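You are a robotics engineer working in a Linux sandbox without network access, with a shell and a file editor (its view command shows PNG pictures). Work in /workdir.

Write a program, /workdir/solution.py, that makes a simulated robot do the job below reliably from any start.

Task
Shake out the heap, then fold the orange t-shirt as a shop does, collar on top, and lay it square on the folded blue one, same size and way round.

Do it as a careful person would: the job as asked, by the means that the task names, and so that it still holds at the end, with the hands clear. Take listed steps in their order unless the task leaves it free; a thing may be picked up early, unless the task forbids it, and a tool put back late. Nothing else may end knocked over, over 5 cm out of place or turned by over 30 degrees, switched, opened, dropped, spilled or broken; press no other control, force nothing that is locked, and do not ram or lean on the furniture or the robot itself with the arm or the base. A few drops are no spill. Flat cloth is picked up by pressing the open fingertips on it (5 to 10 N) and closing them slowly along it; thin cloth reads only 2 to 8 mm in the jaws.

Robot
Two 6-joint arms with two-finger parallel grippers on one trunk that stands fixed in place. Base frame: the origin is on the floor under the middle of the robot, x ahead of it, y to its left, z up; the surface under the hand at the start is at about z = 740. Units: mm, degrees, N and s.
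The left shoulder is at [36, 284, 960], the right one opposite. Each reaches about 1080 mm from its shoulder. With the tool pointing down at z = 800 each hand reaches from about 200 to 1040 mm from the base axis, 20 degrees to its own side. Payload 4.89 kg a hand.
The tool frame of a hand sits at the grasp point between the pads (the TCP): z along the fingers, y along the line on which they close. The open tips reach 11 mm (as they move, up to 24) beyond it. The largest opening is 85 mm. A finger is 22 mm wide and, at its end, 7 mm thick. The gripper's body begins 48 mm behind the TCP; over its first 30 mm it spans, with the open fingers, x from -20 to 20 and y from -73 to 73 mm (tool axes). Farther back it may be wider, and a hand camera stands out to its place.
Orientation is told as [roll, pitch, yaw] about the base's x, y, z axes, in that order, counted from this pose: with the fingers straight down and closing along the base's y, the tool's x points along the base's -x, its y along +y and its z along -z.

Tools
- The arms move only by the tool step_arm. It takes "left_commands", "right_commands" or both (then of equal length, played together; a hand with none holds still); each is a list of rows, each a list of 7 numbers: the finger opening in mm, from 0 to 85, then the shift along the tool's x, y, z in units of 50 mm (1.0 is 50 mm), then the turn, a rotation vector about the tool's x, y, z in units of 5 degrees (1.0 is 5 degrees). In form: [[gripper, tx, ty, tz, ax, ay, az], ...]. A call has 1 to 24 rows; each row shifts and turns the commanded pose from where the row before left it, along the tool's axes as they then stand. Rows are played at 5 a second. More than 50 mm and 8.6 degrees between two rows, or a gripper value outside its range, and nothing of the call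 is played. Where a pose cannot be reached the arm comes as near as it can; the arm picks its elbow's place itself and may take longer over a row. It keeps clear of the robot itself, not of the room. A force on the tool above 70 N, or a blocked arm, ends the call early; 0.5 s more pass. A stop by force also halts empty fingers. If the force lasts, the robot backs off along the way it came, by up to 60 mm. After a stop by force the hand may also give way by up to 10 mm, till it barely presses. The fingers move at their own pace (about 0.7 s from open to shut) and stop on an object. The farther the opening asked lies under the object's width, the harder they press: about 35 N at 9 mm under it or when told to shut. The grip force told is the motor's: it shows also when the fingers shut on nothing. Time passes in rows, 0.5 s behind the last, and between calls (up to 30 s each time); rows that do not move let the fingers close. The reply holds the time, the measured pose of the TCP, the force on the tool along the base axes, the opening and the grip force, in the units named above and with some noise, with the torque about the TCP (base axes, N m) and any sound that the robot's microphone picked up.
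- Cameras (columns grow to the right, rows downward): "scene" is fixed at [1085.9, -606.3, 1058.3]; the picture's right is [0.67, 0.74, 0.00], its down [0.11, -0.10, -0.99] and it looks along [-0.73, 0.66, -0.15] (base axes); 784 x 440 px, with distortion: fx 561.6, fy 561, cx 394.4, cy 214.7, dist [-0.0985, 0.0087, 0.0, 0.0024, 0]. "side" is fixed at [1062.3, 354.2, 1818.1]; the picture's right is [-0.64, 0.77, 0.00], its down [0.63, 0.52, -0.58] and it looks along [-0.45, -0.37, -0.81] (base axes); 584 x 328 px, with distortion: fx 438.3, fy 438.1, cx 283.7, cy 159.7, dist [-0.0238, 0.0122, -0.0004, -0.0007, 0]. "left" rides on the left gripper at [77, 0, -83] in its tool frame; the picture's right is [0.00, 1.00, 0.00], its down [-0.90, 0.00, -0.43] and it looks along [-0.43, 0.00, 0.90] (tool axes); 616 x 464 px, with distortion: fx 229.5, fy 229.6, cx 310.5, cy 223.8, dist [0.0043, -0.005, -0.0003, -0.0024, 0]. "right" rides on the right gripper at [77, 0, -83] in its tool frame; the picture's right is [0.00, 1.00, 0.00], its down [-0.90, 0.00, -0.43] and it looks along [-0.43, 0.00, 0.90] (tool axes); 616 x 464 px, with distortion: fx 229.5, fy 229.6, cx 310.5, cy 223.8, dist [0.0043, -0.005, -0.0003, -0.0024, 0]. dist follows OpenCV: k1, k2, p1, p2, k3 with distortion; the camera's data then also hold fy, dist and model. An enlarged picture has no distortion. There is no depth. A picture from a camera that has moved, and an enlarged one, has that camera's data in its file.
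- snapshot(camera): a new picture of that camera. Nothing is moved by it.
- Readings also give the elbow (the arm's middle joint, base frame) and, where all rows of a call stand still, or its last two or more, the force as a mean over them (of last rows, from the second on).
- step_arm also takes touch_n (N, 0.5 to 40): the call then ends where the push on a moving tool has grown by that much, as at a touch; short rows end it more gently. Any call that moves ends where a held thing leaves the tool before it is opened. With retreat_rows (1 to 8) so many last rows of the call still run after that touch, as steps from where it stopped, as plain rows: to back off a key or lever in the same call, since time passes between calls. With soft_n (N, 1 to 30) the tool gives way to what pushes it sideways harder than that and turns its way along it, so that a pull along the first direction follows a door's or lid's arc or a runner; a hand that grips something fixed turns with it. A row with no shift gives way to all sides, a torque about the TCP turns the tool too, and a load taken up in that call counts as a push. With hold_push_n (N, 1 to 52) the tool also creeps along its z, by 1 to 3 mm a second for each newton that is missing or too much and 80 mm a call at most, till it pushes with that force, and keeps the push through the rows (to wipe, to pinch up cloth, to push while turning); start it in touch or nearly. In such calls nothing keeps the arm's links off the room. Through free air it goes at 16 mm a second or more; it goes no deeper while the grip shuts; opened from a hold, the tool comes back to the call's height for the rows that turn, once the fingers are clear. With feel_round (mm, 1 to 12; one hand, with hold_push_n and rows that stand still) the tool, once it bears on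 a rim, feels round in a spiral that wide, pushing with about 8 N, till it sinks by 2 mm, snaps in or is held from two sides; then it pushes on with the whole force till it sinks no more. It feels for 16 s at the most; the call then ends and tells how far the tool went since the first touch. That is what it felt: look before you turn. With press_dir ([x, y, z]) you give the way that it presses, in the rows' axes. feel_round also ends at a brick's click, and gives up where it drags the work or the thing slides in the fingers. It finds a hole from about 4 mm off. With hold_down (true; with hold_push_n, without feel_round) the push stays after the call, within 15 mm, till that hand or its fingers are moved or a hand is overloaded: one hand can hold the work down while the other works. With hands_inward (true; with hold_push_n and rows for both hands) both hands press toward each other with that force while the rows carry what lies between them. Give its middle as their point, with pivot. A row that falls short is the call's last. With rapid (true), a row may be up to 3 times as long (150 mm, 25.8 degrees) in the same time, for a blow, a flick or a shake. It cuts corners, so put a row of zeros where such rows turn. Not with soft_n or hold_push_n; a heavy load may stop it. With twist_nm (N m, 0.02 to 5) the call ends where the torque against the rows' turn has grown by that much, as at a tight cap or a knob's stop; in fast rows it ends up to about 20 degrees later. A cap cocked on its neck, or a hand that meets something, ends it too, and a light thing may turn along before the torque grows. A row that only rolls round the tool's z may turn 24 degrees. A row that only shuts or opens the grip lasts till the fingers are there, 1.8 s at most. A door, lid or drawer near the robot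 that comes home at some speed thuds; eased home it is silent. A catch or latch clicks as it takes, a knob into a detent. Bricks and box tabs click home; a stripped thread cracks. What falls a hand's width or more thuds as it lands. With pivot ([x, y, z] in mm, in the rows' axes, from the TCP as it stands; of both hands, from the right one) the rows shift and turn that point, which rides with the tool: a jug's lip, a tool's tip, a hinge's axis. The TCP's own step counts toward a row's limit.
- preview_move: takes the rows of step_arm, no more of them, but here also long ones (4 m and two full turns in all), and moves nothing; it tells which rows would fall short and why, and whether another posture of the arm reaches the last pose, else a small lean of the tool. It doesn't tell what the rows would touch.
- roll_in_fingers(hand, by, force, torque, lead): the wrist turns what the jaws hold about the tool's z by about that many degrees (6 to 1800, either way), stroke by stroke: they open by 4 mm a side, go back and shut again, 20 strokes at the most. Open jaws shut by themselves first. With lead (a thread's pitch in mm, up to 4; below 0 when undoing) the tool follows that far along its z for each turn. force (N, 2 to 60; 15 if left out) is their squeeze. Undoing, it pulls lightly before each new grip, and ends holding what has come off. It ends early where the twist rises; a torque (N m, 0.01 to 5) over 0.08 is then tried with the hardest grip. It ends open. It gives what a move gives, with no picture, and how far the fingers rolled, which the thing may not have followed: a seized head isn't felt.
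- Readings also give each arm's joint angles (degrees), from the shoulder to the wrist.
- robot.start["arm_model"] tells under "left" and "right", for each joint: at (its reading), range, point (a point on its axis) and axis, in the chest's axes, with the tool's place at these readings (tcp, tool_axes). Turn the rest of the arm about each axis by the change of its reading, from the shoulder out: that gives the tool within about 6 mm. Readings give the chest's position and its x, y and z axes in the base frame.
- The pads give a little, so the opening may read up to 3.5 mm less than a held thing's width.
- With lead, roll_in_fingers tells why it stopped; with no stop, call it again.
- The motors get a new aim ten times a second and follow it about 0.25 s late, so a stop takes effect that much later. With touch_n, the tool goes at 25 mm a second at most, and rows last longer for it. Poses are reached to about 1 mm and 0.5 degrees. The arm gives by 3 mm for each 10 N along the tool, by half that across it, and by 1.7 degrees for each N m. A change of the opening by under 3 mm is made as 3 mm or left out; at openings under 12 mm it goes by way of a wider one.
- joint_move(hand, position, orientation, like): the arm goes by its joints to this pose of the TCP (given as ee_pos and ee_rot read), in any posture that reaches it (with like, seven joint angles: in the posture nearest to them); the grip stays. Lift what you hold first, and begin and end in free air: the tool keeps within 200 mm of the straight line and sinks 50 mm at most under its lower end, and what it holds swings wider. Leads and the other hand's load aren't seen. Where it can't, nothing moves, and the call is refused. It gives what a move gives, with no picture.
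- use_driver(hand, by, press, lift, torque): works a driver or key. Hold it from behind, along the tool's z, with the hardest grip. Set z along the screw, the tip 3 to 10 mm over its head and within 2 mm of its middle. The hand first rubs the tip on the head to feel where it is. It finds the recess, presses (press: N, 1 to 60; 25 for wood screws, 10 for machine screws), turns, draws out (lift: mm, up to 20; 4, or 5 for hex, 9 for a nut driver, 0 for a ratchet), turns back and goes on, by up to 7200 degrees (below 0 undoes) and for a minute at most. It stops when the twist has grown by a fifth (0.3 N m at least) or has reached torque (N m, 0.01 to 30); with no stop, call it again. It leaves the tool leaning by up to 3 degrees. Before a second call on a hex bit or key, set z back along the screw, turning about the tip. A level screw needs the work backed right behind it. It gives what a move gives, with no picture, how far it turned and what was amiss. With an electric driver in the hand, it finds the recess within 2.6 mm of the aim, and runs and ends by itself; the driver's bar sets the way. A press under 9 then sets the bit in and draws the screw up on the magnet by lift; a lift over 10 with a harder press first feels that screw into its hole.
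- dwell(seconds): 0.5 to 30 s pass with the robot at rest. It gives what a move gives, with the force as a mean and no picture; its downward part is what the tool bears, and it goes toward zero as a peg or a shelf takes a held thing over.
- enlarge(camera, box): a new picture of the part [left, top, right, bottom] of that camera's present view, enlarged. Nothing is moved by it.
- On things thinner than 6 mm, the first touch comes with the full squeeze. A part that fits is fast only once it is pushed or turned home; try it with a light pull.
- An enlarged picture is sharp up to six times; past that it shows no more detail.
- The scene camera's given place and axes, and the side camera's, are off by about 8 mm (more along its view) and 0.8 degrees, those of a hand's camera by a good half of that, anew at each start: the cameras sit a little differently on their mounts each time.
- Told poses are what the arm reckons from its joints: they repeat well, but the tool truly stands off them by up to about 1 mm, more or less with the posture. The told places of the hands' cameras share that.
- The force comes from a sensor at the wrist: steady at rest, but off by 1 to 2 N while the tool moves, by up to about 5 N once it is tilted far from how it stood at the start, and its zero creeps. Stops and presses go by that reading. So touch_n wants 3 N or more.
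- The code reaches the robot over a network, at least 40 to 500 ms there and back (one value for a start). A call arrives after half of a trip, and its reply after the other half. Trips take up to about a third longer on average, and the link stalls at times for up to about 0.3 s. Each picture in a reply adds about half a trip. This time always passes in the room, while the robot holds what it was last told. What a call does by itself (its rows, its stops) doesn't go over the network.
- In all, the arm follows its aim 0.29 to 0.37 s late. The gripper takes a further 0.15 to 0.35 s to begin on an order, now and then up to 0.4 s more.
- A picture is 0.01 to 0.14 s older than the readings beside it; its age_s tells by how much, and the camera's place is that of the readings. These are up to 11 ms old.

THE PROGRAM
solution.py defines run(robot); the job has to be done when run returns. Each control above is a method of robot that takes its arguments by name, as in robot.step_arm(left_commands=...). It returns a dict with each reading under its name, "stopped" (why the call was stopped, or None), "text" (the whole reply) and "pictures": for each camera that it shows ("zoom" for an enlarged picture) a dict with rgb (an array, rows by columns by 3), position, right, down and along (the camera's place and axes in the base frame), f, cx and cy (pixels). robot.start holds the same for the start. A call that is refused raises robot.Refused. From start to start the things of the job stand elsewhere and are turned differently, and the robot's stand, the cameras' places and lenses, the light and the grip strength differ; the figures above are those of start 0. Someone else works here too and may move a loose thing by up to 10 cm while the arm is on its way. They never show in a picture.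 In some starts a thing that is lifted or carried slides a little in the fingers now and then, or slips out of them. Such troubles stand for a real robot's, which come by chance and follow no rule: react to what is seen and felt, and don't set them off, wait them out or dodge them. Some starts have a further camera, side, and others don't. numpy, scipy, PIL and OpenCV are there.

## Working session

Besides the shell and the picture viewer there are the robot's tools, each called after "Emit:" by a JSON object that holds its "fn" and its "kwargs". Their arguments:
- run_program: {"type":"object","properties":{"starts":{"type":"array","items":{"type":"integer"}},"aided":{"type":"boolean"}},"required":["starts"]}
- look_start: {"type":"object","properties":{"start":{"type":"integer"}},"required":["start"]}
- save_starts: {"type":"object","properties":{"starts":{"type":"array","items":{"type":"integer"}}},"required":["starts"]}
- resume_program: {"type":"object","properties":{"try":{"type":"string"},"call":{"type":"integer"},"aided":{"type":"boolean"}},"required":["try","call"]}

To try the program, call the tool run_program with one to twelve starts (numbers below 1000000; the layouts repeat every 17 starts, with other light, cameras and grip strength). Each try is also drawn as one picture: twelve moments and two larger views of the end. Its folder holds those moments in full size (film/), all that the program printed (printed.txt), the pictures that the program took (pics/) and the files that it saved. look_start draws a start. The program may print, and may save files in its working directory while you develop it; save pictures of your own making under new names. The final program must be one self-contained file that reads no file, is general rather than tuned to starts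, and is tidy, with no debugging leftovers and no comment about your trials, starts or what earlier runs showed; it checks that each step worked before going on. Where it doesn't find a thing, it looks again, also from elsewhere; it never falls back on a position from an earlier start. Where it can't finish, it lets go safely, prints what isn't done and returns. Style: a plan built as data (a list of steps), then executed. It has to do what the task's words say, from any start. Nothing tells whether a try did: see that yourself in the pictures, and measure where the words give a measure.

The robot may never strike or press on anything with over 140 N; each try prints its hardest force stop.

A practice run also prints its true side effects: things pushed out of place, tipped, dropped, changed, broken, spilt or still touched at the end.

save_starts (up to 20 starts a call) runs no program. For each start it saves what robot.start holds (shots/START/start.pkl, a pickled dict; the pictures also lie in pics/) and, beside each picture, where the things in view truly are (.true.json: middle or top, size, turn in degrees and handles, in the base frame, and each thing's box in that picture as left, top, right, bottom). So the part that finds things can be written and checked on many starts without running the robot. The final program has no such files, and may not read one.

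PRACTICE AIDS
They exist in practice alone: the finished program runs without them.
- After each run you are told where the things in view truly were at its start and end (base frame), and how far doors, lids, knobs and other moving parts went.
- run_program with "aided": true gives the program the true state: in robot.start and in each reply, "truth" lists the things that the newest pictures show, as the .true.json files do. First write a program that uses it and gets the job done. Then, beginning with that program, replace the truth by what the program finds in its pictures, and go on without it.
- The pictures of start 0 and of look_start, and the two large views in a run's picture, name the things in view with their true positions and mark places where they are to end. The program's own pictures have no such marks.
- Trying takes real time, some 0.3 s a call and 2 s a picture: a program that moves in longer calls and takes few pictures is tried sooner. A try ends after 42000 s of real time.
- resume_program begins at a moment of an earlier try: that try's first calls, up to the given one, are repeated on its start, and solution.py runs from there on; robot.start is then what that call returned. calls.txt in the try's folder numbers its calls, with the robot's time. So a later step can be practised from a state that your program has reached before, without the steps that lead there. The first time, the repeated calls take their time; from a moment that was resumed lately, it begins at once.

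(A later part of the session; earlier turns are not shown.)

```bash
cd /workdir; cat s/d_job.py
```

```text
# ---------------------------------------------------------------- where to work

# In the work frame, whose a runs from the collar to the hem: the outline (a, b) of the spread shirt,
# the places of its cuffs when it is first laid down, and where the left and the right hand pinch it.
FOOTPRINT = np.array([(a, side * b) for side in (1, -1) for a, b in
                      [(208, 0), (208, 80), *((a, 162) for a in range(208, -1, -26)),
                       (-55, 225), (-120, 235), (-170, 180), (-222, 60)]], float)
CUFFS = vec((-170, 228), (-170, -228))
PINCHES = [((180, 145), (-105, 220)), ((215, 63), (215, -63))]
FAR_HEM, FAR_SLEEVE = (180, -145), (-105, -220)


def awkwardness(frame):
    """How hard the arms have to stretch; where the left hand misses the far corner, the right one takes it."""
    def strain(hand, place):
        s = stretch(hand, at(frame.point(*place), 0), tool(0))
        return (s - np.clip(s, 300, 770)) ** 2 / 100

    pinches = sum(strain("left", left) + strain("right", right) for left, right in PINCHES)
    far_side = strain("right", FAR_SLEEVE) + min(strain("left", FAR_HEM), 70 + strain("right", FAR_HEM))
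    return (frame.heading - 45) ** 2 / 10 + pinches + far_side


def beside(box, places):
    """How far places lie outside a box; below 0 they are inside."""
    return (abs(box.frame.local(places)) - vec(box.long, box.wide) / 2).max(-1)


def crowding(frame):
    """How near the arms come to each other while they lay the shirt out."""
    def shortfall(a, z, half):
        ways = abreast(frame.moved(a), z, half, pitches=(0, 0))
        return max(60 - gap({hand: within_reach(hand, way.place, way.R) for hand, way in ways.items()}), 0)

    return shortfall(-170, 170, 232) + shortfall(-175, 335, 139)


def work_frame(view, free, pile):
    """The frame in which the spread shirt has room (free: a map of that) and both hands reach all of it."""
    options = []
    for origin in view.places[::2, ::2][(free[::2, ::2] > 160) & (view.places[::2, ::2, 0] < 800)]:
        for angle in range(30, 60, 5):
            frame = Frame(origin, angle)
            outline, cuffs = (origin + points @ np.array([frame.ahead, frame.left]) for points in (FOOTPRINT, CUFFS))
            margin = min(view.value(free, outline).min(), beside(pile, np.vstack([outline, cuffs])).min() - 20)
            if margin > 4:
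                options.append((max(35 - margin, 0) ** 2 / 15 + awkwardness(frame), frame))
    if not options:
        raise Missed("the table has no room for the shirt")
    options.sort(key=lambda option: option[0])
    return min(options[:200], key=lambda option: option[0] + crowding(option[1]))[1]


class Job:
    """The robot and what it knows of the scene."""

    def __init__(self, robot):
        self.arms = Arms(robot)
        self.eyes = Eyes(robot, self.arms)
        self.on_table = None  # tells how far places lie within the table's edge
        self.pile = self.pile_top = None  # the blue shirt's box and height
        self.work = self.axis = None  # frames: the work place, and the hem of the spread shirt
        self.top = None  # the a of the collar in the hem's frame
        self.sought = self.seen = None  # where and how to look for the shirt, and its outline if that is up to date
        self.laid_by = None  # a frame on the edge by which the shirt was last laid down
        self.by_the_cuffs = False  # whether that edge is as long as from cuff to cuff
        self.misses = 0  # of the present step
        self.balks = 0  # tries to shake the shirt out that did not lift it; they lead on to other grips

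    def expect(self, middle, height=640, z=3):
        self.sought, self.seen = (middle, height, z), None

    def lift_off(self):
        """The whole shirt is about to leave its place, for the work place."""
        self.axis, self.laid_by, self.by_the_cuffs, self.balks = None, None, False, 0
        self.expect(self.work.origin)

    def shirt(self):
        if self.seen is None:
            self.seen = self.eyes.outline("orange", *self.sought)
        return self.seen

    def measure_pile(self, middle):
        blue = self.eyes.outline("blue", middle, 440, 50, measure=True)
        box = blue.collar_box()
        if not (blue.whole and blue.area > 0.85 * box.long * box.wide and 0.6 < box.wide / box.long < 0.95):
            raise Missed("the blue shirt does not show as a whole")
        self.pile = Box(box.frame, box.long + 2 * SOFT_EDGE, box.wide + 2 * SOFT_EDGE)
        self.pile_top = blue.view.z + SOFT_EDGE

    def take(self, grips, opening, floor=-1.0, least=EMPTY):
        """Pinch the shirt if it still lies as it was seen; after a miss, wider and a little harder."""
        if grips is None:
            raise Spoilt("the hands cannot reach the cloth")
        if any(beside(self.pile, grip.place) < 20 for grip in grips.values()):
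            raise Spoilt("the cloth lies on the pile")
        shirt, self.seen = self.seen, None
        opening += 6 * self.misses
        self.arms.hover(grips, opening)
        for hand, grip in grips.items():
            if self.misses < 2 and not shirt.lies_as_in(self.eyes.glance(hand, grip.place, 60, shirt.view.z)):
                raise Missed("the shirt has been moved")
        self.arms.pinch(grips, opening, floor - self.misses, least if self.misses < 2 else EMPTY)

    def let_go(self):
        """Trail what a hand still holds out over the work place, and leave both hands open above the table."""
        arms, self.seen = self.arms, None
        hand = min(arms.holding, default=None)
        arms.holding &= {hand}
        arms.move({other: Way(opening=40) for other in SIDE if other != hand}, REST)
        if hand is not None:
            self.lift_off()
            R = tool(self.work.heading - 90 * SIDE[hand])

            def way(a, z, stride=SLOW):
                return {hand: Way(at(self.work.point(a, 30 * SIDE[hand]), z), R, stride=stride)}

            arms.move(arms.lift(430), {other: parked(other) for other in SIDE if other != hand})
            arms.move(way(150, 460, 80), *(way(150, z, FAST) for z in SHAKE))
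            arms.move(way(-60, 170), way(-200, 15))
            arms.release({hand: Way(opening=45)})
        arms.move(arms.lift(170))


# ---------------------------------------------------------------- ways of moving cloth

SHAKE = (450, 340, 340, 450, 450, 340, 340, 430)
BACKWARD = ((110, 330), (-70, 120), (-170, 12))  # ways (a, z) on which the shaken shirt is laid out
FORWARD = ((-230, 430), (90, 100), (200, 6))
TAUT = 14.0  # a side that one hand folds is drawn so far toward the hem, to straighten it
NARROWER = ((-300, -20), (1, 36))  # at these a, than the pile: the hem's folds open a little as the shirt is carried
ALL_LAYERS = 2.5  # the least that the jaws read on all the layers of the folded hem
PARCEL_HALF = 63.0  # half the distance between the hands on the folded shirt


def swing(begin, end, heights):
    """Frames with their heights on the way from one frame to another, turning by little each time."""
    turn = wrap(end.heading - begin.heading)
    for share in np.linspace(0, 1, int(abs(turn) // 35) + 2)[1:]:
        yield (Frame(begin.origin + share * (end.origin - begin.origin), begin.heading + share * turn),
               np.interp(share, (0, 1), heights))


def held_line(arms):
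    """The frame between the two hands, and half their distance."""
    left, right = (arms.place(hand)[:2] for hand in SIDE)
    return Frame((left + right) / 2, heading(right - left) + 90), length(right - left) / 2


def shake(job):
    """Lift the pinched shirt over the work place, draw it taut and shake it; tell half the hands' distance."""
    arms, aloft = job.arms, job.work.moved(60)
    job.lift_off()
    line, half = held_line(arms)
    arms.move(*(abreast(frame, z, half, stride=80) for frame, z in [(line, 80), *swing(line, aloft, (80, 400))]))
    arms.move(abreast(aloft, 400, 240, stride=10), touch_n=3.5)
    half = held_line(arms)[1] - 10
    arms.move(*(abreast(aloft, z, half, stride=FAST) for z in SHAKE))
    return half


def lay_down(job, half, way, opening):
    """Lay the hanging shirt out along a way of points (a, z) over the work place, and leave it."""
    job.arms.move(*(abreast(job.work.moved(a), z, half) for a, z in way))
    job.laid_by = job.work.moved(way[-1][0])
    job.arms.release(both(Way(opening=opening)), abreast(job.laid_by, 65, half + 8))


def fold_over(job, landings, bow, roll, opening):
    """Carry the pinched edge in an arc to its landings (hand: place), and stroke it flat with open fingers.

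    If a hand loses the cloth on the way up, the other one lays its part back."""
    arms = job.arms
    starts = {hand: (arms.place(hand)[:2], arms.wished[hand]) for hand in landings}

    def station(share, beyond=0.0, up=0.0, roll=roll, jaws=None):
        ways = {}
        for hand, (start, R) in starts.items():
            way, turn = landings[hand][:2] - start, math.pi * share
            place = start + way * (1 - math.cos(turn)) / 2 + beyond * unit(way)
            z = bow * length(way) / 2 * math.sin(turn) + share * landings[hand][2] + up
            rolled = math.degrees(math.asin(-R[:2, 2] @ unit(way)))
            leans = [lean(R, -way, (roll - less - rolled) * max(share - 0.3, 0) / 0.7) for less in range(0, 31, 3)]
            S = next((S for S in leans if clears(hand, at(place, z), S, job.on_table)), leans[-1])
            ways[hand] = Way(at(place, z), S, jaws)
        return ways

    try:
        arms.move(*(station(k / 8) for k in range(1, 6)))
    except Slipped:
        arms.move(station(2 / 8), station(1 / 8), station(0, up=5))
        arms.release(station(0, up=5, jaws=30), station(0, up=60))
        raise Missed("the cloth slipped out of the fingers") from None
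    try:
        arms.move(*(station(k / 8) for k in range(6, 9)))
    except Slipped:
        arms.move(station(1))
    stroke = [station(1, beyond, up, roll / 3) for beyond, up in ((15, -2), (42, -3), (42, 60))]
    arms.release(station(1, jaws=opening), *stroke)


def side_places(shirt, axis, side):
    """Where to pinch one side of the spread shirt: where the sleeve stands out most, and by the hem's corner."""
    a, b = axis.local(shirt.view.places[shirt.mask]).T
    upper = a < -200
    sleeve = a[upper & (side * b > (side * b)[upper].max() - 20)].mean()
    hem = a[np.argmax(a + side * b)] - 25
    return {part: axis.point(a, side * ((side * shirt.sides(axis, a, 10)).max() - inset))
            for part, a, inset in (("sleeve", sleeve, 17), ("hem", hem, 13))}


def side_grips(job, places):
    """Who takes which of the places (hand: part) and with what grips: all at once if that can be, else the first."""
    yaws = {"left": job.axis.heading + 180, "right": job.axis.heading}
    singly = [{hand: next(iter(places))} for hand in ("right", "left")]
    for parts in [{"left": "hem", "right": "sleeve"}] * (len(places) == 2) + singly:
        grips = pinch_grips({hand: Grip(places[part], yaws[hand], 0) for hand, part in parts.items()}, job.on_table)
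        at_ease = grips and all(grip.pitch > -14 and abs(grip.yaw - yaws[hand]) < 35 for hand, grip in grips.items())
        if at_ease or grips and len(parts) == 1:
            return parts, grips
    raise Spoilt("the hands cannot reach the cloth")


def corner_grips(job):
    """Grips on two corners that lie on the bare table, or None.

    The cuffs are best, where they can be told. Else the crisper and the further apart the better; on a
    shirt that has been laid out they should jut out, and one should be off the edge that it was laid by."""
    def merit(pair):
        (p, p_merit), (q, q_merit) = pair
        afresh = abs(job.laid_by.local(vec(p, q))[:, 0]).max() if job.laid_by else 0
        return p_merit + q_merit + length(q - p) / 300 + min(afresh, 150) / 75

    shirt = job.shirt()
    corners = [(corner.place + 19 * corner.inward, corner.crispness + 1.5 * corner.jut * bool(job.laid_by))
               for corner in shirt.corners()]
    axis = job.axis or shirt.likely_hem()
    if axis and shirt.extent(axis)[0] < -250:
        cuffs = (side_places(shirt, axis, side)["sleeve"] for side in SIDE.values())
        corners += [(p, 4) for p in cuffs if abs(axis.local(p)[1]) > 0.45 * HEM]
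    corners = [corner for corner in corners if beside(job.pile, corner[0]) > 30 and job.on_table(corner[0]) > 10]
    options = (pinch_grips(facing({"left": p, "right": q}), job.on_table)
               for (p, _), (q, _) in sorted(itertools.permutations(corners, 2), key=merit, reverse=True)
               if length(q - p) > 140 and abs(wrap(heading(q - p) + 80)) <= 90)
    return next(itertools.islice(filter(None, options), job.balks // 2, None), None)


def fetch(job):
    """Pinch the shirt with one hand, wherever that is clear of the pile's rim and of the table's edge."""
    shirt = job.shirt()
    corners = sorted(shirt.corners(), key=lambda corner: -corner.crispness)
    inside = shirt.view.places[::20, ::20][room(shirt.view, shirt.mask)[::20, ::20] > 20]
    for place in ([corner.place + 22 * corner.inward for corner in corners] + list(inside))[job.balks // 2:]:
        if -35 < beside(job.pile, place) < 55 or job.on_table(place) < 25:
            continue
        for hand in sorted(SIDE, key=lambda hand: abs(length(place - SHOULDER[hand][:2]) - 520)):
            grips = pinch_grips({hand: Grip(place, heading(place - SHOULDER[hand][:2]), 0)}, job.on_table)
            if grips:
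                job.seen = None
                job.arms.hover(grips, 45)
                job.arms.pinch(grips, 45, job.arms.feel(hand, grips[hand], 45, 140) - 4)
                return
    raise Missed("no hand reaches the shirt")


def parcel_way(frame, z, pitches, roll=0):
    """A station for the hands on the folded shirt, as near to these pitches and this roll as the arms reach.

    Rolling about the shirt's edge only shifts it a little; a change of pitch twists it and may open its folds."""
    def rolled(angle):
        ways, cost, ahead = {}, 0.3 * abs(angle - roll), 0.5 * np.clip(roll - angle, 0, roll)
        for (hand, side), pitch in zip(SIDE.items(), pitches):
            options = {change: Way(at(frame.point(ahead, side * PARCEL_HALF), z),
                                   lean(tool(frame.heading - 90 * side, pitch + change), frame.ahead, angle))
                       for change in range(-20, 31, 2)}
            costs = {change: max(change, -3 * change) + 5 * misreach(hand, way) for change, way in options.items()}
            ways[hand], cost = options[min(costs, key=costs.get)], cost + min(costs.values())
        return cost + 3 * max(38 - gap(ways), 0), ways

    ways = min(map(rolled, range(-30, 46, 5)), key=lambda option: option[0])[1]
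    shift = sum(within_reach(hand, way.place, way.R)[0] - way.place for hand, way in ways.items())
    return {hand: way._replace(place=way.place + shift) for hand, way in ways.items()}


def parcel_grips(job, frame, half, wished):
    pitches = close_abreast(frame, 0, half, wished)
    return pinch_grips({hand: Grip(frame.point(0, side * half), frame.heading - 90 * side, pitch)
                        for (hand, side), pitch in zip(SIDE.items(), pitches)}, job.on_table)


def follow_pile(job):
    """From where the hands are, see whether the pile has been moved, and take its new place if so."""
    views = [job.eyes.glance(hand, job.pile.frame.origin, 280, job.pile_top - SOFT_EDGE) for hand in SIDE]
    try:
        box = Outline(views[0], views[0].blue | views[1].blue).box(job.pile.frame.heading)
    except Missed:
        return
    now = job.pile._replace(frame=box.frame)
    if misfit(job, box, 2 * SOFT_EDGE) < 10 and misplacement(now, job.pile) > 15:
        job.pile = now


def misplacement(box, pile):
    """How far the edges of a box lie off those of the pile, at the worst corner."""
    return max(abs(pile.frame.local(box.frame.point(a * box.long / 2, b * box.wide / 2))
                   - vec(a * pile.long, b * pile.wide) / 2).max() for a in (1, -1) for b in (1, -1))


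# ---------------------------------------------------------------- the steps

def look_round(job):
    """Find the table, the pile, the heap and a place to work."""
    arms, eyes = job.arms, job.eyes
    eyes.survey()
    maps = eyes.maps(0)
    bare = maps[0].places[room(maps[0], mostly(maps, "table")) > 80]
    spot = min(bare, key=lambda place: length(place - SHOULDER["right"][:2] - 520 * along(20)), default=None)
    if spot is None:
        raise Missed("no bare part of the table is in view")
    arms.hover({"right": Grip(spot, 0, 0)}, 30)
    arms.table += arms.feel("right", Grip(spot, 0, 0), 30, 45)
    arms.take_bearings()

    job.measure_pile(eyes.find("blue", 50))
    maps = eyes.maps(0)
    top = table_top(maps)
    job.on_table = functools.partial(maps[0].value, room(maps[0], top))
    things = morph(~np.any([view.table | view.orange for view in maps], 0), cv2.MORPH_OPEN, 2)
    things &= beside(job.pile, maps[0].places) > 50
    job.work = work_frame(maps[0], room(maps[0], top & ~things), job.pile)
    job.expect(eyes.find("orange", 10), 420)


def shake_out(job):
    """Lift the shirt by two corners, shake it and lay it out so that its hem shows."""
    grips = corner_grips(job)
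    job.balks += 1
    if grips is None:
        fetch(job)
        job.let_go()
        grips = corner_grips(job)
    job.take(grips, 30)
    half = shake(job)
    job.by_the_cuffs = half > 0.58 * HEM
    lay_down(job, half, BACKWARD if job.by_the_cuffs else FORWARD, 45)
    if job.shirt().hem() is None:
        raise Spoilt("the hem does not show yet")


def lies_flat(shirt):
    """Whether the shirt shows its full width from the hem to the shoulders, and the dip of its neck."""
    if shirt.hem() is None:
        return False
    axis = shirt.hem()[0]
    top = shirt.extent(axis)[0]
    if not LENGTH - 25 < -top < LENGTH + 20:
        return False
    body, arms, shoulders = (abs(vec(*(shirt.sides(axis, a) for a in stations)))
                             for stations in ((-25, -100, -170), (top + 110, top + 160), (top + 55,)))
    return (abs(body - HEM / 2).max() < 15 and arms.min() > HEM / 2 - 15 and shoulders.min() > 0.36 * HEM
            and shirt.extent(axis, 0, 10)[0] > top + 3)


def spread(job):
    """Lift the shirt by the corners of its hem and draw it out flat over the work place."""
    hem = job.shirt().hem()
    if hem is None:
        raise Spoilt("the hem does not show")
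    edge = hem[0].moved(-12, angle=180 * (abs(hem[0].heading) > 100))
    places = {hand: edge.point(0, side * (hem[1] / 2 - 18)) for hand, side in SIDE.items()}
    job.take(pinch_grips(facing(places), job.on_table), 28)
    a, z = (-175, 335) if job.by_the_cuffs and abs(wrap(edge.heading - job.work.heading)) < 30 else (-220, 430)
    job.lift_off()
    half = min(HEM / 2 - 20, hem[1] / 2 - 8)
    job.arms.move(*(abreast(*way, half) for way in swing(edge, job.work.moved(a), (60, z))))
    lay_down(job, half, [(90, 100), (200, 4)], 30)
    shirt = job.shirt()
    if not lies_flat(shirt):
        raise (Spoilt if job.misses else Missed)("the shirt does not lie flat")
    hem = shirt.hem()[0]
    axis = Frame(hem.origin, heading(hem.origin - shirt.neck(hem)))
    if np.ptp([shirt.extent(axis, side * COLLAR / 2, 10)[0] for side in SIDE.values()]) > 22 and not job.misses:
        raise Missed("a point of the collar lies tucked under")
    job.axis, job.top = axis, shirt.extent(axis)[0]


def lay_face_down(job):
    """If the print shows, lay the shirt down by one side, so that it turns over when it is spread again."""
    if job.shirt().print_area < 1200:
        return
    places = side_places(job.shirt(), job.axis, 1)
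    job.take(pinch_grips(facing({"left": places["hem"], "right": places["sleeve"]}), job.on_table), 28)
    lay_down(job, shake(job), BACKWARD, 45)
    raise Spoilt("the shirt lies face up")


def fold_side(job, side):
    """Fold one side in with its sleeve; what stays outside is pinched again."""
    def fold_line(a):
        """How far out the fold belongs; the second one makes up for a little of what the first lies off."""
        half = (job.pile.wide - np.interp(a, *NARROWER)) / 2
        return half if side < 0 else half + np.clip(shirt.sides(job.axis, a, 20)[0] + half + 3, -8, 8)

    def outside(place):
        a, b = job.axis.local(place)
        return side * b - fold_line(a)

    def landing(part, place):
        on_top = 20 + 4 * side if part == "sleeve" else 16 + 2 * side
        return at(place - side * (2 * outside(place) - 15 + 5 * side) * job.axis.left, on_top)

    landings = {}
    for rounds_left in (3, 2, 1, 0):
        shirt = job.shirt()
        if abs(shirt.extent(job.axis) - (job.top, 15)).max() > 28:
            raise Spoilt("the shirt has shifted")
        places = {part: place for part, place in side_places(shirt, job.axis, side).items() if outside(place) > 14}
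        if not places or not rounds_left:
            break
        landings = {part: landings.get(part, landing(part, place)) for part, place in places.items()}
        parts, grips = side_grips(job, places)
        if len(places) > len(parts):
            landings["hem"] += at(TAUT * job.axis.ahead, 0)
        job.take(grips, 28)
        fold_over(job, {hand: landings.pop(part) for hand, part in parts.items()}, bow=0.9, roll=30, opening=22)
    for a in range(-25, -350, -40):
        off = abs((side * shirt.sides(job.axis, a)).max() - fold_line(a))
        if off > np.interp(a, (-300, -20), (22, 30)):
            raise Spoilt(f"the fold lies {off:.0f} mm off")


def misfit(job, box, slack=0.0):
    return max(abs(box.long + slack - job.pile.long), abs(box.wide + slack - job.pile.wide))


def fold_hem(job):
    """Fold the hem up to the shoulders."""
    shirt = job.shirt()
    strip, long, _ = shirt.box(job.axis.heading)
    if abs(long + job.top - 15) > 30:
        raise Spoilt("the shirt does not lie as a strip")
    if abs(strip.local(shirt.neck(strip))[1]) > 18:
        raise Spoilt("the collar does not lie in the middle")
    fold = job.pile.long - 4 - long / 2
    right, left = shirt.sides(strip, long / 2 - 28)
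    middle, half = (left + right) / 2, np.clip((left - right) / 2 - 23, 48, PARCEL_HALF)
    end = np.mean([shirt.extent(strip, middle + side * half, 10)[1] for side in SIDE.values()]) - 15
    job.take(parcel_grips(job, strip.moved(end, middle), half, (14, 14)), 40, -0.5, ALL_LAYERS)
    job.expect(strip.point(fold - job.pile.long / 2), 480, 12)
    fold_over(job, {hand: at(strip.point(2 * fold - end + 38, side * half), 28) for hand, side in SIDE.items()},
              bow=0.85, roll=20, opening=26)
    box = job.shirt().box(strip.heading)
    if misfit(job, box, 8) > 22 or job.shirt().area < 0.82 * box.long * box.wide:
        raise Spoilt(f"the folded shirt measures {box.long:.0f} by {box.wide:.0f} mm")


def stack(job):
    """Pinch the folded shirt at its fold, hang it collar down and lay it out over the pile, face up."""
    arms, shirt = job.arms, job.shirt()
    job.measure_pile(job.pile.frame.origin)
    box = shirt.box(job.axis.heading)
    fold, end = box.frame.moved(shirt.extent(box.frame, 0, 75)[1] - 13), 22 - box.long / 2
    at_the_pile = close_abreast(job.pile.frame.moved(end), job.pile_top, PARCEL_HALF, (6, 16))
    grips = parcel_grips(job, fold, PARCEL_HALF, at_the_pile)
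    job.take(grips, 50, 3)
    job.expect(job.pile.frame.origin, 450, job.pile_top + 16)
    pitches = [grips[hand].pitch for hand in SIDE]
    lifting = [(fold.moved(-a), z) for a, z in ((40, 110), (130, 210), (140, 240))]
    beyond = job.pile.frame.moved(job.pile.long / 2 + 15)
    crossing = swing(lifting[-1][0], beyond, job.pile_top + vec(235, 210))
    arms.move(*(parcel_way(frame, z, pitches) for frame, z in [*lifting, *crossing]))
    follow_pile(job)

    def station(a, z):
        return parcel_way(job.pile.frame.moved(end + a), job.pile_top + z, pitches, roll=20)

    arms.move(station(170, 170), station(115, 135), station(38, 60), station(0, 15))
    arms.release(both(Way(opening=36)), station(-18, 24), station(-45, 24), station(-45, 100))


def check_pile(job):
    """See that the shirt lies square on the pile, with its collar on top in the middle."""
    shirt = job.shirt()
    box = shirt.box(job.pile.frame.heading)
    if misfit(job, box) > 24 or shirt.print_area < 1200 or shirt.area < 0.8 * box.long * box.wide:
        raise Spoilt(f"the shirt lies untidy on the pile, {box.long:.0f} by {box.wide:.0f} mm")
    if shirt.bulge(box) > 16:
        raise Spoilt(f"a part of the shirt sticks out by {shirt.bulge(box):.0f} mm")
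    edges = misplacement(box, job.pile)
    bared = shirt.view.blue & ~morph(shirt.mask, cv2.MORPH_DILATE, 30) & (beside(job.pile, shirt.view.places) < 100)
    if edges > 22 or bared.sum() > 500:
        raise Spoilt("the shirt lies off the pile")
    collar = abs(job.pile.frame.local(shirt.neck(box.frame.moved(angle=180)))[1])
    if collar > 23:
        raise Spoilt(f"the collar lies {collar:.0f} mm from the middle of the pile")
    print(f"The shirt lies on the pile: {box.long:.0f} by {box.wide:.0f} mm, its edges within {edges:.0f} mm, "
          f"its collar {collar:.0f} mm from the middle.")


# A step that misses is tried again; after three misses, or if it spoils the shirt, the job goes back.
Step = namedtuple("Step", "name action arguments back_to")
PLAN = [
    Step("look round", look_round, (), "look round"),
    Step("shake out the heap", shake_out, (), "shake out the heap"),
    Step("spread the shirt", spread, (), "shake out the heap"),
    Step("lay it face down", lay_face_down, (), "spread the shirt"),
    Step("fold in the far side", fold_side, (-1,), "spread the shirt"),
    Step("fold in the near side", fold_side, (1,), "shake out the heap"),
    Step("fold up the hem", fold_hem, (), "shake out the heap"),
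    Step("lay it on the pile", stack, (), "shake out the heap"),
    Step("check the pile", check_pile, (), "shake out the heap"),
]
MOST_SETBACKS, MOST_SECONDS = 30, 1200


def run(robot):
    job, names = Job(robot), [step.name for step in PLAN]
    troubles = (Missed, Spoilt, robot.Refused, ValueError, cv2.error)  # the last two: a picture lacks a shape
    index = setbacks = 0
    while index < len(PLAN):
        step = PLAN[index]
        try:
            step.action(job, *step.arguments)
            index, job.misses = index + 1, 0
        except troubles as trouble:
            print(f"{step.name}: {trouble}")
            setbacks, job.misses = setbacks + 1, job.misses + 1
            if job.misses == 3 or not isinstance(trouble, Missed):
                index, job.misses = names.index(step.back_to), 0
            for _ in range(3):
                with contextlib.suppress(*troubles):
                    job.let_go()
                    break
            if setbacks > MOST_SETBACKS or job.arms.reading["time_s"] > MOST_SECONDS:
                break
    with contextlib.suppress(*troubles):
        job.arms.release(both(Way(opening=OPEN)), job.arms.lift(170), {hand: parked(hand) for hand in SIDE})
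    if index < len(PLAN):
        print("Not done: " + ", ".join(names[index:]))
```

```bash
cd /workdir; cat s/a_base.py; cat s/b_vision.py
```

```text
"""Shake out the orange t-shirt, fold it as a shop does and lay it square on the folded blue one.

The job is the list PLAN at the end of this file. Each step looks at the shirt, moves it with both
hands and checks the outcome. Lengths are in mm and angles in degrees; heights count from the table
top, and a hand's place is that of its shut finger tips.
"""
import contextlib
import functools
import itertools
import math
from collections import namedtuple

import cv2
import numpy as np
from scipy.optimize import least_squares
from scipy.spatial.transform import Rotation

# The robot
SIDE = {"left": 1, "right": -1}
SHOULDER = {hand: np.array([60.0, 420.0 * side, 220.0]) for hand, side in SIDE.items()}
UPPER_ARM, FOREARM, WRIST_OFFSET, WRIST, HAND = 425.0, 392.0, 127.0, 100.0, 266.0
MOST_BENT, MOST_STRETCHED = 172.0, 808.0  # from the shoulder to the wrist
MOST_TWIST = 168  # of the last joint, to either side
MOST_PITCH = 36  # beyond this, the camera under a pitched hand meets the table
TIPS = 24.0  # the shut tips beyond the TCP
LENS = np.array([77.0, 0.0, -83.0 - TIPS])  # a hand's camera from the tips, in tool axes
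CLEAR_ROWS = 258  # further down, the fingers stand in a hand camera's picture
OPEN, SHUT, EMPTY = 85.0, 0.0, 0.8  # openings; cloth in the jaws reads more than EMPTY
SLOW, FAST = 48.0, 140.0  # a hand's way in one row
TABLE = 740.0  # the table's height over the floor, until it has been felt
WORKTOP = 180.0  # furniture beside the table may stand so much higher

# The shirt
HEM, LENGTH, COLLAR = 318.0, 425.0, 98.0
SHAPE = (-430, -380, -310, -240, -205, 5), (60, 170, 235, 220, 165, 165)  # so far from the hem, half so wide
SOFT_EDGE = 5.5  # a folded shirt is rounded, and shows so much smaller on each side than it is

UP = np.array([0.0, 0.0, 1.0])


class Missed(Exception):
    """A step did not work, but can be tried again from how the shirt lies."""


class Spoilt(Exception):
    """A step left the shirt in a state from which the job has to go back."""


class Slipped(Spoilt):
    """A hand has lost the cloth."""


# ---------------------------------------------------------------- geometry

def vec(*values):
    return np.array(values, float)


def at(place, z):
    return vec(place[0], place[1], z)


def length(v):
    return float(np.linalg.norm(v))


def unit(v):
    return v / np.maximum(np.linalg.norm(v, axis=-1, keepdims=True), 1e-9)


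def along(angle):
    return vec(math.cos(math.radians(angle)), math.sin(math.radians(angle)))


def heading(v):
    return math.degrees(math.atan2(v[1], v[0]))


def wrap(angle):
    return (angle + 180) % 360 - 180


def turned(rotation_vector):
    return cv2.Rodrigues(np.radians(rotation_vector))[0]


def turn_between(R, S):
    return Rotation.from_matrix(R.T @ S).as_rotvec(degrees=True)


def lean(R, toward, angle):
    """The tool R, leaned so that its fingers point toward a level direction."""
    return turned(angle * unit(vec(toward[1], -toward[0], 0))) @ R


def tool(yaw, pitch=0.0):
    """Fingers down, then pitched to point toward yaw; the jaws close across that direction."""
    return lean(turned(yaw * UP) @ np.diag([-1.0, 1.0, -1.0]), along(yaw), pitch)


class Frame:
    """Level axes: a runs along the heading, b to its left."""

    def __init__(self, origin, angle):
        self.origin, self.heading = np.array(origin[:2], float), wrap(angle)
        self.ahead, self.left = along(angle), along(angle + 90)

    def point(self, a, b=0.0):
        return self.origin + a * self.ahead + b * self.left

    def local(self, points):
        return (points - self.origin) @ np.array([self.ahead, self.left]).T

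    def moved(self, a=0.0, b=0.0, angle=0.0):
        return Frame(self.point(a, b), self.heading + angle)


# ---------------------------------------------------------------- what the arms can reach

def wrist_of(hand, p, R):
    """From the shoulder: the wrist's middle, its knuckle, and the normal of the arm's plane."""
    w = p - HAND * R[:, 2] - SHOULDER[hand]
    angle = math.atan2(w[1], w[0]) + SIDE[hand] * math.asin(min(WRIST_OFFSET / math.hypot(w[0], w[1]), 1))
    nx, ny = -math.sin(angle), math.cos(angle)
    x, y, z = R[:, 2]
    return w, w - WRIST * unit(vec(-z * ny, z * nx, x * ny - y * nx)), vec(nx, ny, 0)


def stretch(hand, p, R):
    _, knuckle, normal = wrist_of(hand, p, R)
    return length(knuckle + SIDE[hand] * WRIST_OFFSET * normal)


def twist(hand, p, R):
    """How far the last joint is turned from the middle of its range."""
    w, knuckle, _ = wrist_of(hand, p, R)
    return -heading((knuckle - w) @ R)


def reaches(hand, p, R):
    return abs(twist(hand, p, R)) < MOST_TWIST and MOST_BENT <= stretch(hand, p, R) <= MOST_STRETCHED


def within_reach(hand, p, R):
    """The pose itself if the arm is long enough for it; else leaned outward, and at last drawn in."""
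    outward = unit(at(p - SHOULDER[hand], 0))
    best = (np.inf, R)
    for angle in range(66):
        S = lean(R, outward, angle)
        excess = stretch(hand, p, S) - MOST_STRETCHED
        if excess <= 0:
            return p, S
        best = min(best, (excess, S), key=lambda option: option[0])
    return p - best[0] * outward, best[1]


def arm_spheres(hand, p, R):
    w, knuckle, normal = wrist_of(hand, p, R)
    inward, ahead = -SIDE[hand] * normal, np.cross(normal, UP)
    end = knuckle - WRIST_OFFSET * inward
    d = length(end)
    bend = math.acos(np.clip((UPPER_ARM ** 2 + d * d - FOREARM ** 2) / (2 * UPPER_ARM * d), -1, 1))
    rise = math.atan2(end[2], end @ ahead) + bend
    elbow = UPPER_ARM * (math.cos(rise) * ahead + math.sin(rise) * UP)
    lens = p + R @ LENS - SHOULDER[hand]
    links = [(138 * inward, elbow + 138 * inward, 60), (elbow, end, 48), (end - 20 * inward, knuckle, 52),
             (knuckle, w, 52), (w, w + 190 * R[:, 2], 48), (lens, lens, 35)]
    middles = np.vstack([np.linspace(a, b, 6) for a, b, _ in links])
    return SHOULDER[hand] + middles, np.repeat([radius for _, _, radius in links], 6)


def gap(poses):
    """The least room between the two arms."""
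    if len(poses) < 2:
        return np.inf
    (p, r), (q, s) = (arm_spheres(hand, *poses[hand][:2]) for hand in SIDE)
    return float((np.linalg.norm(p[:, None] - q, axis=2) - r[:, None] - s).min())


def clears(hand, p, R, on_table):
    """Whether forearm and wrist are over the table wherever they come lower than a worktop."""
    middles, radii = (values[6:24] for values in arm_spheres(hand, p, R))
    return ((middles[:, 2] - radii > WORKTOP) | (on_table(middles[:, :2]) > radii)).all()


Grip = namedtuple("Grip", "place yaw pitch")


def pinch_grips(wishes, on_table):
    """The grips nearest to the wished ones (hand: Grip) that the arms can take and lift together, or None.

    The tool is only turned and pitched, so that both finger tips stay at one height."""
    def pose(grip, z=0):
        return at(grip.place, z), tool(grip.yaw, grip.pitch)

    def fits(hand, grip):
        return reaches(hand, *pose(grip)) and clears(hand, *pose(grip), on_table)

    changes = sorted(itertools.product(range(-90, 91, 15), range(-48, 37, 4)),
                     key=lambda change: math.hypot(change[0] / 2.5, change[1]))
    for apart in (0, 8, 16, 24):
        grips = {}
        for hand, (place, yaw, pitch) in wishes.items():
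            options = (Grip(place, yaw + turn, min(pitch + apart + more, MOST_PITCH)) for turn, more in changes)
            grips[hand] = next((grip for grip in options if fits(hand, grip)), None)
        if any(grip is None for grip in grips.values()):
            return None
        if all(gap({hand: pose(grip, z) for hand, grip in grips.items()}) > 32 for z in (0, 250)):
            return grips
    return None


def facing(places, pitch=0.0):
    """Wishes for two hands at these places: the jaws close across the line between them."""
    yaw = heading(places["right"] - places["left"])
    return {"left": Grip(places["left"], yaw, pitch), "right": Grip(places["right"], yaw + 180, pitch)}


# ---------------------------------------------------------------- pictures

def camera_axes(picture):
    return np.array([picture["right"], picture["down"], picture["along"]], float).T


def lens_of(picture):
    K = np.array([[picture["f"], 0, picture["cx"]], [0, picture.get("fy", picture["f"]), picture["cy"]], [0, 0, 1.0]])
    return K, np.zeros(5) if picture.get("dist") is None else np.array(picture["dist"], float)


def corrected(picture, error, table=0.0):
    """The picture with its camera put right by a mount error (shift, turn), its height counted from the table."""
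    axes = camera_axes(picture)
    right, down, ahead = (axes @ turned(error[3:])).T
    position = vec(*picture["position"]) + axes @ error[:3] - table * UP
    return dict(picture, position=position, right=right, down=down, along=ahead)


def pixels(picture, points):
    K, (k1, k2, p1, p2, k3) = lens_of(picture)
    q = (points - picture["position"]) @ camera_axes(picture)
    x, y = (np.clip(q[..., i] / np.maximum(q[..., 2], 1e-3), -3, 3) for i in (0, 1))
    r2 = x * x + y * y
    radial = 1 + k1 * r2 + k2 * r2 ** 2 + k3 * r2 ** 3
    u = K[0, 0] * (x * radial + 2 * p1 * x * y + p2 * (r2 + 2 * x * x)) + K[0, 2]
    v = K[1, 1] * (y * radial + p1 * (r2 + 2 * y * y) + 2 * p2 * x * y) + K[1, 2]
    return np.where(r2 < 3.2, u, -1e4).astype("f4"), v.astype("f4")


def mount_errors(shots):
    """How each hand's camera sits off its told place, from the points that pictures (hand, picture) share."""
    sift = cv2.SIFT_create(1500, contrastThreshold=0.015, enable_precise_upscale=True)
    found = []
    for _, picture in shots:
        keys, looks = sift.detectAndCompute(cv2.cvtColor(picture["rgb"], cv2.COLOR_RGB2GRAY), None)
        xy = cv2.undistortPoints(np.array([[key.pt] for key in keys]), *lens_of(picture))[:, 0]
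        found.append((np.c_[xy, np.ones(len(xy))], looks))
    pairs = []
    for i, j in itertools.combinations(range(len(shots)), 2):
        nearest = cv2.BFMatcher().knnMatch(found[i][1], found[j][1], k=2)
        good = [first for first, second in nearest if first.distance < 0.8 * second.distance]
        pairs.append((i, j, found[i][0][[m.queryIdx for m in good]], found[j][0][[m.trainIdx for m in good]]))

    def by_hand(errors):
        return dict(zip(SIDE, errors.reshape(2, 6)))

    def meetings(errors):
        """For each pair of rays: their miss in pixels, how far off and how high they meet, that height in pixels."""
        pictures = [corrected(picture, by_hand(errors)[hand]) for hand, picture in shots]
        rows = []
        for i, j, a, b in pairs:
            p, q = pictures[i], pictures[j]
            a, b, base = a @ camera_axes(p).T, b @ camera_axes(q).T, q["position"] - p["position"]
            normal = np.cross(a, b)
            size = np.maximum(np.linalg.norm(normal, axis=1), 1e-5)
            s, t = ((np.cross(base, ray) * normal).sum(1) / size ** 2 for ray in (b, a))
            scale = p["f"] / np.maximum(abs(s + t) / 2, 1)
            z = p["position"][2] + s * a[:, 2]
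            rows.append(np.c_[normal @ base / size * scale, np.minimum(s, t), z, z * scale * size / (a * a).sum(1)])
        return np.vstack(rows).T

    def residuals(errors, true, floor):
        miss, _, _, off_floor = meetings(errors)
        return np.r_[miss[true] / 0.8, off_floor[floor] / 1.6, errors / usual]

    errors, usual = np.zeros(12), np.tile([4, 4, 4, 0.45, 0.45, 0.45], 2)
    for gate in (8.0, 3.0, 1.5):
        miss, far, z, off_floor = meetings(errors)
        true = (abs(miss) < gate) & (far > 200) & (z > -150)
        floor = true & (abs(off_floor) < gate) & (z < 100)
        errors = least_squares(residuals, errors, loss="soft_l1", x_scale=usual, args=(true, floor)).x
    return by_hand(errors)


def morph(mask, operation, radius):
    disc = cv2.getStructuringElement(cv2.MORPH_ELLIPSE, (2 * int(radius) + 1,) * 2)
    return cv2.morphologyEx(mask.astype("u1"), operation, disc) > 0


def largest(mask):
    """The largest patch of a mask, with its holes filled."""
    rings = cv2.findContours(mask.astype("u1"), cv2.RETR_EXTERNAL, cv2.CHAIN_APPROX_NONE)[0]
    patch = np.zeros(mask.shape, "u1")
    if rings:
        cv2.drawContours(patch, [max(rings, key=cv2.contourArea)], 0, 1, -1)
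    return patch > 0


class TopView:
    """A picture redrawn as a map of the level z around a middle, with its colours sorted."""

    def __init__(self, picture, middle, half, z, cell=1.0):
        self.picture, self.corner, self.z, self.cell = picture, middle - half, z, cell
        steps = np.arange(0, 2 * half, cell)
        self.places = self.corner + np.stack(np.meshgrid(steps, steps), -1)
        rgb, self.seen = self.redrawn(picture, z)
        r, g, b = cv2.split(cv2.GaussianBlur(rgb, (0, 0), 0.8))
        red, blue = np.log((r + 8) / (g + 8)), np.log((b + 8) / (g + 8))
        overexposed = (r > 249) & (g < 226) & (blue < -0.25)
        self.orange = self.seen & ((red > 0.3) & (red + blue > -0.13) | overexposed)
        self.blue = self.seen & (blue > 0.14) & (red < -0.08)
        self.table = self.seen & (red + blue < -0.18) & (red < -0.01)

    def redrawn(self, picture, z):
        u, v = pixels(picture, np.dstack([self.places, np.full(self.places.shape[:2], z)]))
        rows, columns = picture["rgb"].shape[:2]
        seen = (u > 0) & (u < columns - 1) & (v > 0) & (v < picture.get("clear_rows", rows) - 1)
        return cv2.remap(picture["rgb"], u, v, cv2.INTER_LINEAR).astype("f4"), seen

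    def value(self, field, places):
        cells = np.rint((places - self.corner) / self.cell).astype(int).clip(0, len(field) - 1)
        return field[cells[..., 1], cells[..., 0]]

    def heights(self, other, levels):
        """For each cell, the level at which the grain of this picture and of another one agree best."""
        def blur(field, size):
            return cv2.GaussianBlur(field, (0, 0), size / self.cell)

        def grain(picture, z):
            grey = np.log(self.redrawn(picture, z)[0] + 8).sum(2)
            return blur(grey, 1) - blur(grey, 5)

        def agreement(a, b):
            return blur(a * b, 7) / np.sqrt(blur(a * a, 7) * blur(b * b, 7) + 1e-12)

        return levels[np.argmax([agreement(grain(self.picture, z), grain(other, z)) for z in levels], 0)]


def mostly(views, colour):
    return sum(getattr(view, colour) * 2 - view.seen for view in views) > 0


def table_top(views):
    top = largest(morph(mostly(views, "table"), cv2.MORPH_OPEN, 2)).astype("u1")
    if not top.any():
        raise Missed("the table is not in view")
    return cv2.fillConvexPoly(top, cv2.convexHull(cv2.findNonZero(top)), 1) > 0


def room(view, mask):
    """For each cell, how far it lies within the mask."""
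    return view.cell * cv2.distanceTransform(np.pad(mask, 1).astype("u1"), cv2.DIST_L2, 5)[1:-1, 1:-1]


Corner = namedtuple("Corner", "place inward angle crispness jut index")
Box = namedtuple("Box", "frame long wide")


class Outline:
    """The outline of the largest patch of one colour in a top view; a print on the cloth belongs to it."""

    def __init__(self, view, colour):
        colour = morph(colour, cv2.MORPH_OPEN, 2)
        self.view = view
        self.mask = largest(colour | morph(largest(colour), cv2.MORPH_CLOSE, 14) & ~view.table)
        self.area = self.mask.sum() * view.cell ** 2
        if self.area < 5000:
            raise Missed("the cloth is not in view")
        self.print_area = (self.mask & ~morph(colour, cv2.MORPH_DILATE, 2)).sum() * view.cell ** 2
        self.whole = not (self.mask & morph(~np.pad(view.seen[1:-1, 1:-1], 1), cv2.MORPH_DILATE, 3)).any()
        cells = cv2.findContours(self.mask.astype("u1"), cv2.RETR_EXTERNAL, cv2.CHAIN_APPROX_NONE)[0][0][::-1, 0]
        ring = view.corner + view.cell * (cells + np.roll(cells, 1, 0) + np.roll(cells, -1, 0)) / 3
        run = np.r_[0, np.linalg.norm(np.diff(ring, axis=0), axis=1).cumsum()]
        self.ring = np.stack([np.interp(np.arange(run[-1]), run, xy) for xy in ring.T], 1)  # anticlockwise, each mm
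        self.middle = (self.ring.min(0) + self.ring.max(0)) / 2

    def extent(self, frame, near=0.0, within=np.inf):
        """From where to where the cloth reaches along the frame's a, within so much of b = near."""
        a, b = frame.local(self.ring).T
        a = a[abs(b - near) <= within]
        if not len(a):
            raise Spoilt("the cloth does not lie where it should")
        return vec(a.min(), a.max())

    def sides(self, frame, a, within=8.0):
        """The b of the cloth's right and left edge at this a."""
        return self.extent(frame.moved(angle=90), -a, within)

    def corners(self):
        """The outline's corners. Those of the garment are crisp; where it is only bent over they are round.

        The cuffs and the ends of the hem also jut out at large, unlike the points of the collar."""
        def opening(span):
            back, on = (unit(np.roll(self.ring, k, 0) - self.ring) for k in (span, -span))
            angle = np.degrees(np.arctan2(on[:, 0] * back[:, 1] - on[:, 1] * back[:, 0], (on * back).sum(1))) % 360
            return angle, unit(back + on)

        (close, _), (wide, inward) = opening(7), opening(24)
        both = close + wide
        peaks = (wide < 135) & (both <= np.min([np.roll(both, k) for k in range(-20, 21)], 0))
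        crisp = np.clip((150 - close) / 45, 0, 1) * np.clip((close - wide - 70) / -45, 0, 1)
        jut = np.clip((150 - opening(130)[0]) / 50, 0, 1)
        return [Corner(self.ring[i], inward[i], wide[i], crisp[i], jut[i], i) for i in np.flatnonzero(peaks)]

    def hem(self):
        """A frame in the middle of the hem, heading away from the shirt, and the hem's length; or None.

        The hem is a straight edge of its length between two corners, and no cloth overhangs its ends."""
        best, least = None, np.inf
        for p, q in itertools.permutations(self.corners(), 2):
            span = length(q.place - p.place)
            frame = Frame((p.place + q.place) / 2, heading(q.place - p.place) - 90)
            edge = np.roll(self.ring, -p.index, 0)[:(q.index - p.index) % len(self.ring)]
            bow = abs(frame.local(edge)[:, 0]).max()
            a, b = frame.local(self.ring).T
            overhang = max(abs(b[a > -130]).max() - HEM / 2, 0)
            doubt = abs(span - HEM) / 30 + (bow + overhang) / 15 + (abs(p.angle - 90) + abs(q.angle - 90)) / 60
            if -48 < span - HEM < 18 and bow < 22 and overhang < 30 and len(edge) < 1.15 * span and doubt < least:
                best, least = (frame, span), doubt
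        return best

    def likely_hem(self):
        """The frame of the hem; where that is ruffled, the one in which the shirt's shape fits best; or None."""
        def covered(frame):
            a, b = frame.local(places).T
            return np.mean(abs(b) < np.interp(a, *SHAPE, left=0, right=0))

        if self.hem():
            return self.hem()[0]
        places = self.view.places[::8, ::8][self.mask[::8, ::8]]
        frames = (Frame(places.mean(0), angle).moved(LENGTH / 2) for angle in range(0, 360, 5))
        return max(frames, key=covered) if self.area > 0.85 * HEM * LENGTH else None

    def neck(self, axis):
        """The middle between the two points of the collar, at the back end of a frame."""
        def tips(middle):
            return np.mean([a[abs(b - middle - side * COLLAR / 2) < 5].min(initial=0) for side in (1, -1)])

        a, b = axis.local(self.ring).T
        middles = np.arange(-45, 46)
        reach = np.array([tips(middle) for middle in middles])
        return axis.point(reach.min(), middles[reach < reach.min() + 1.5].mean())

    def box(self, near=None):
        """The box along the line midway between the cloth's sides, headed near a heading or else the long way."""
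        middle, size, angle = cv2.minAreaRect(self.ring.astype("f4"))
        quarter = int(size[1] > size[0]) if near is None else round(wrap(near - angle) / 90)
        frame, stations = Frame(middle, angle + 90 * quarter), size[quarter % 2] * np.linspace(-0.35, 0.35, 15)
        slope = np.polyfit(stations, [self.sides(frame, a).mean() for a in stations], 1)[0]
        frame = frame.moved(angle=math.degrees(slope))
        low, high = frame.local(self.ring).min(0), frame.local(self.ring).max(0)
        return Box(frame.moved(*(low + high) / 2), *(high - low))

    def bulge(self, box):
        """How far anything sticks out of the cloth's long sides."""
        edges = [abs(self.sides(box.frame, a, 2)) for a in box.long * np.linspace(-0.38, 0.38, 39)]
        return box.wide / 2 - np.percentile(edges, 35, axis=0).min()

    def collar_box(self):
        """The box of a folded shirt, headed to the collar: neck and shoulders leave that end less full."""
        frame, long, wide = self.box()
        a = frame.local(self.view.places[self.mask])[:, 0]
        fuller_ahead = (a > long / 2 - 22).sum() > (a < 22 - long / 2).sum()
        return Box(frame.moved(angle=180 * fuller_ahead), long, wide)

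    def lies_as_in(self, view):
        """Whether a later view of a part of the shirt shows its edges in the same places."""
        before = self.view.value(self.mask, view.places)
        gone = morph(before, cv2.MORPH_ERODE, 10) & view.table
        come = ~morph(before, cv2.MORPH_DILATE, 20) & view.orange
        return (gone | come).sum() * view.cell ** 2 < 250
```

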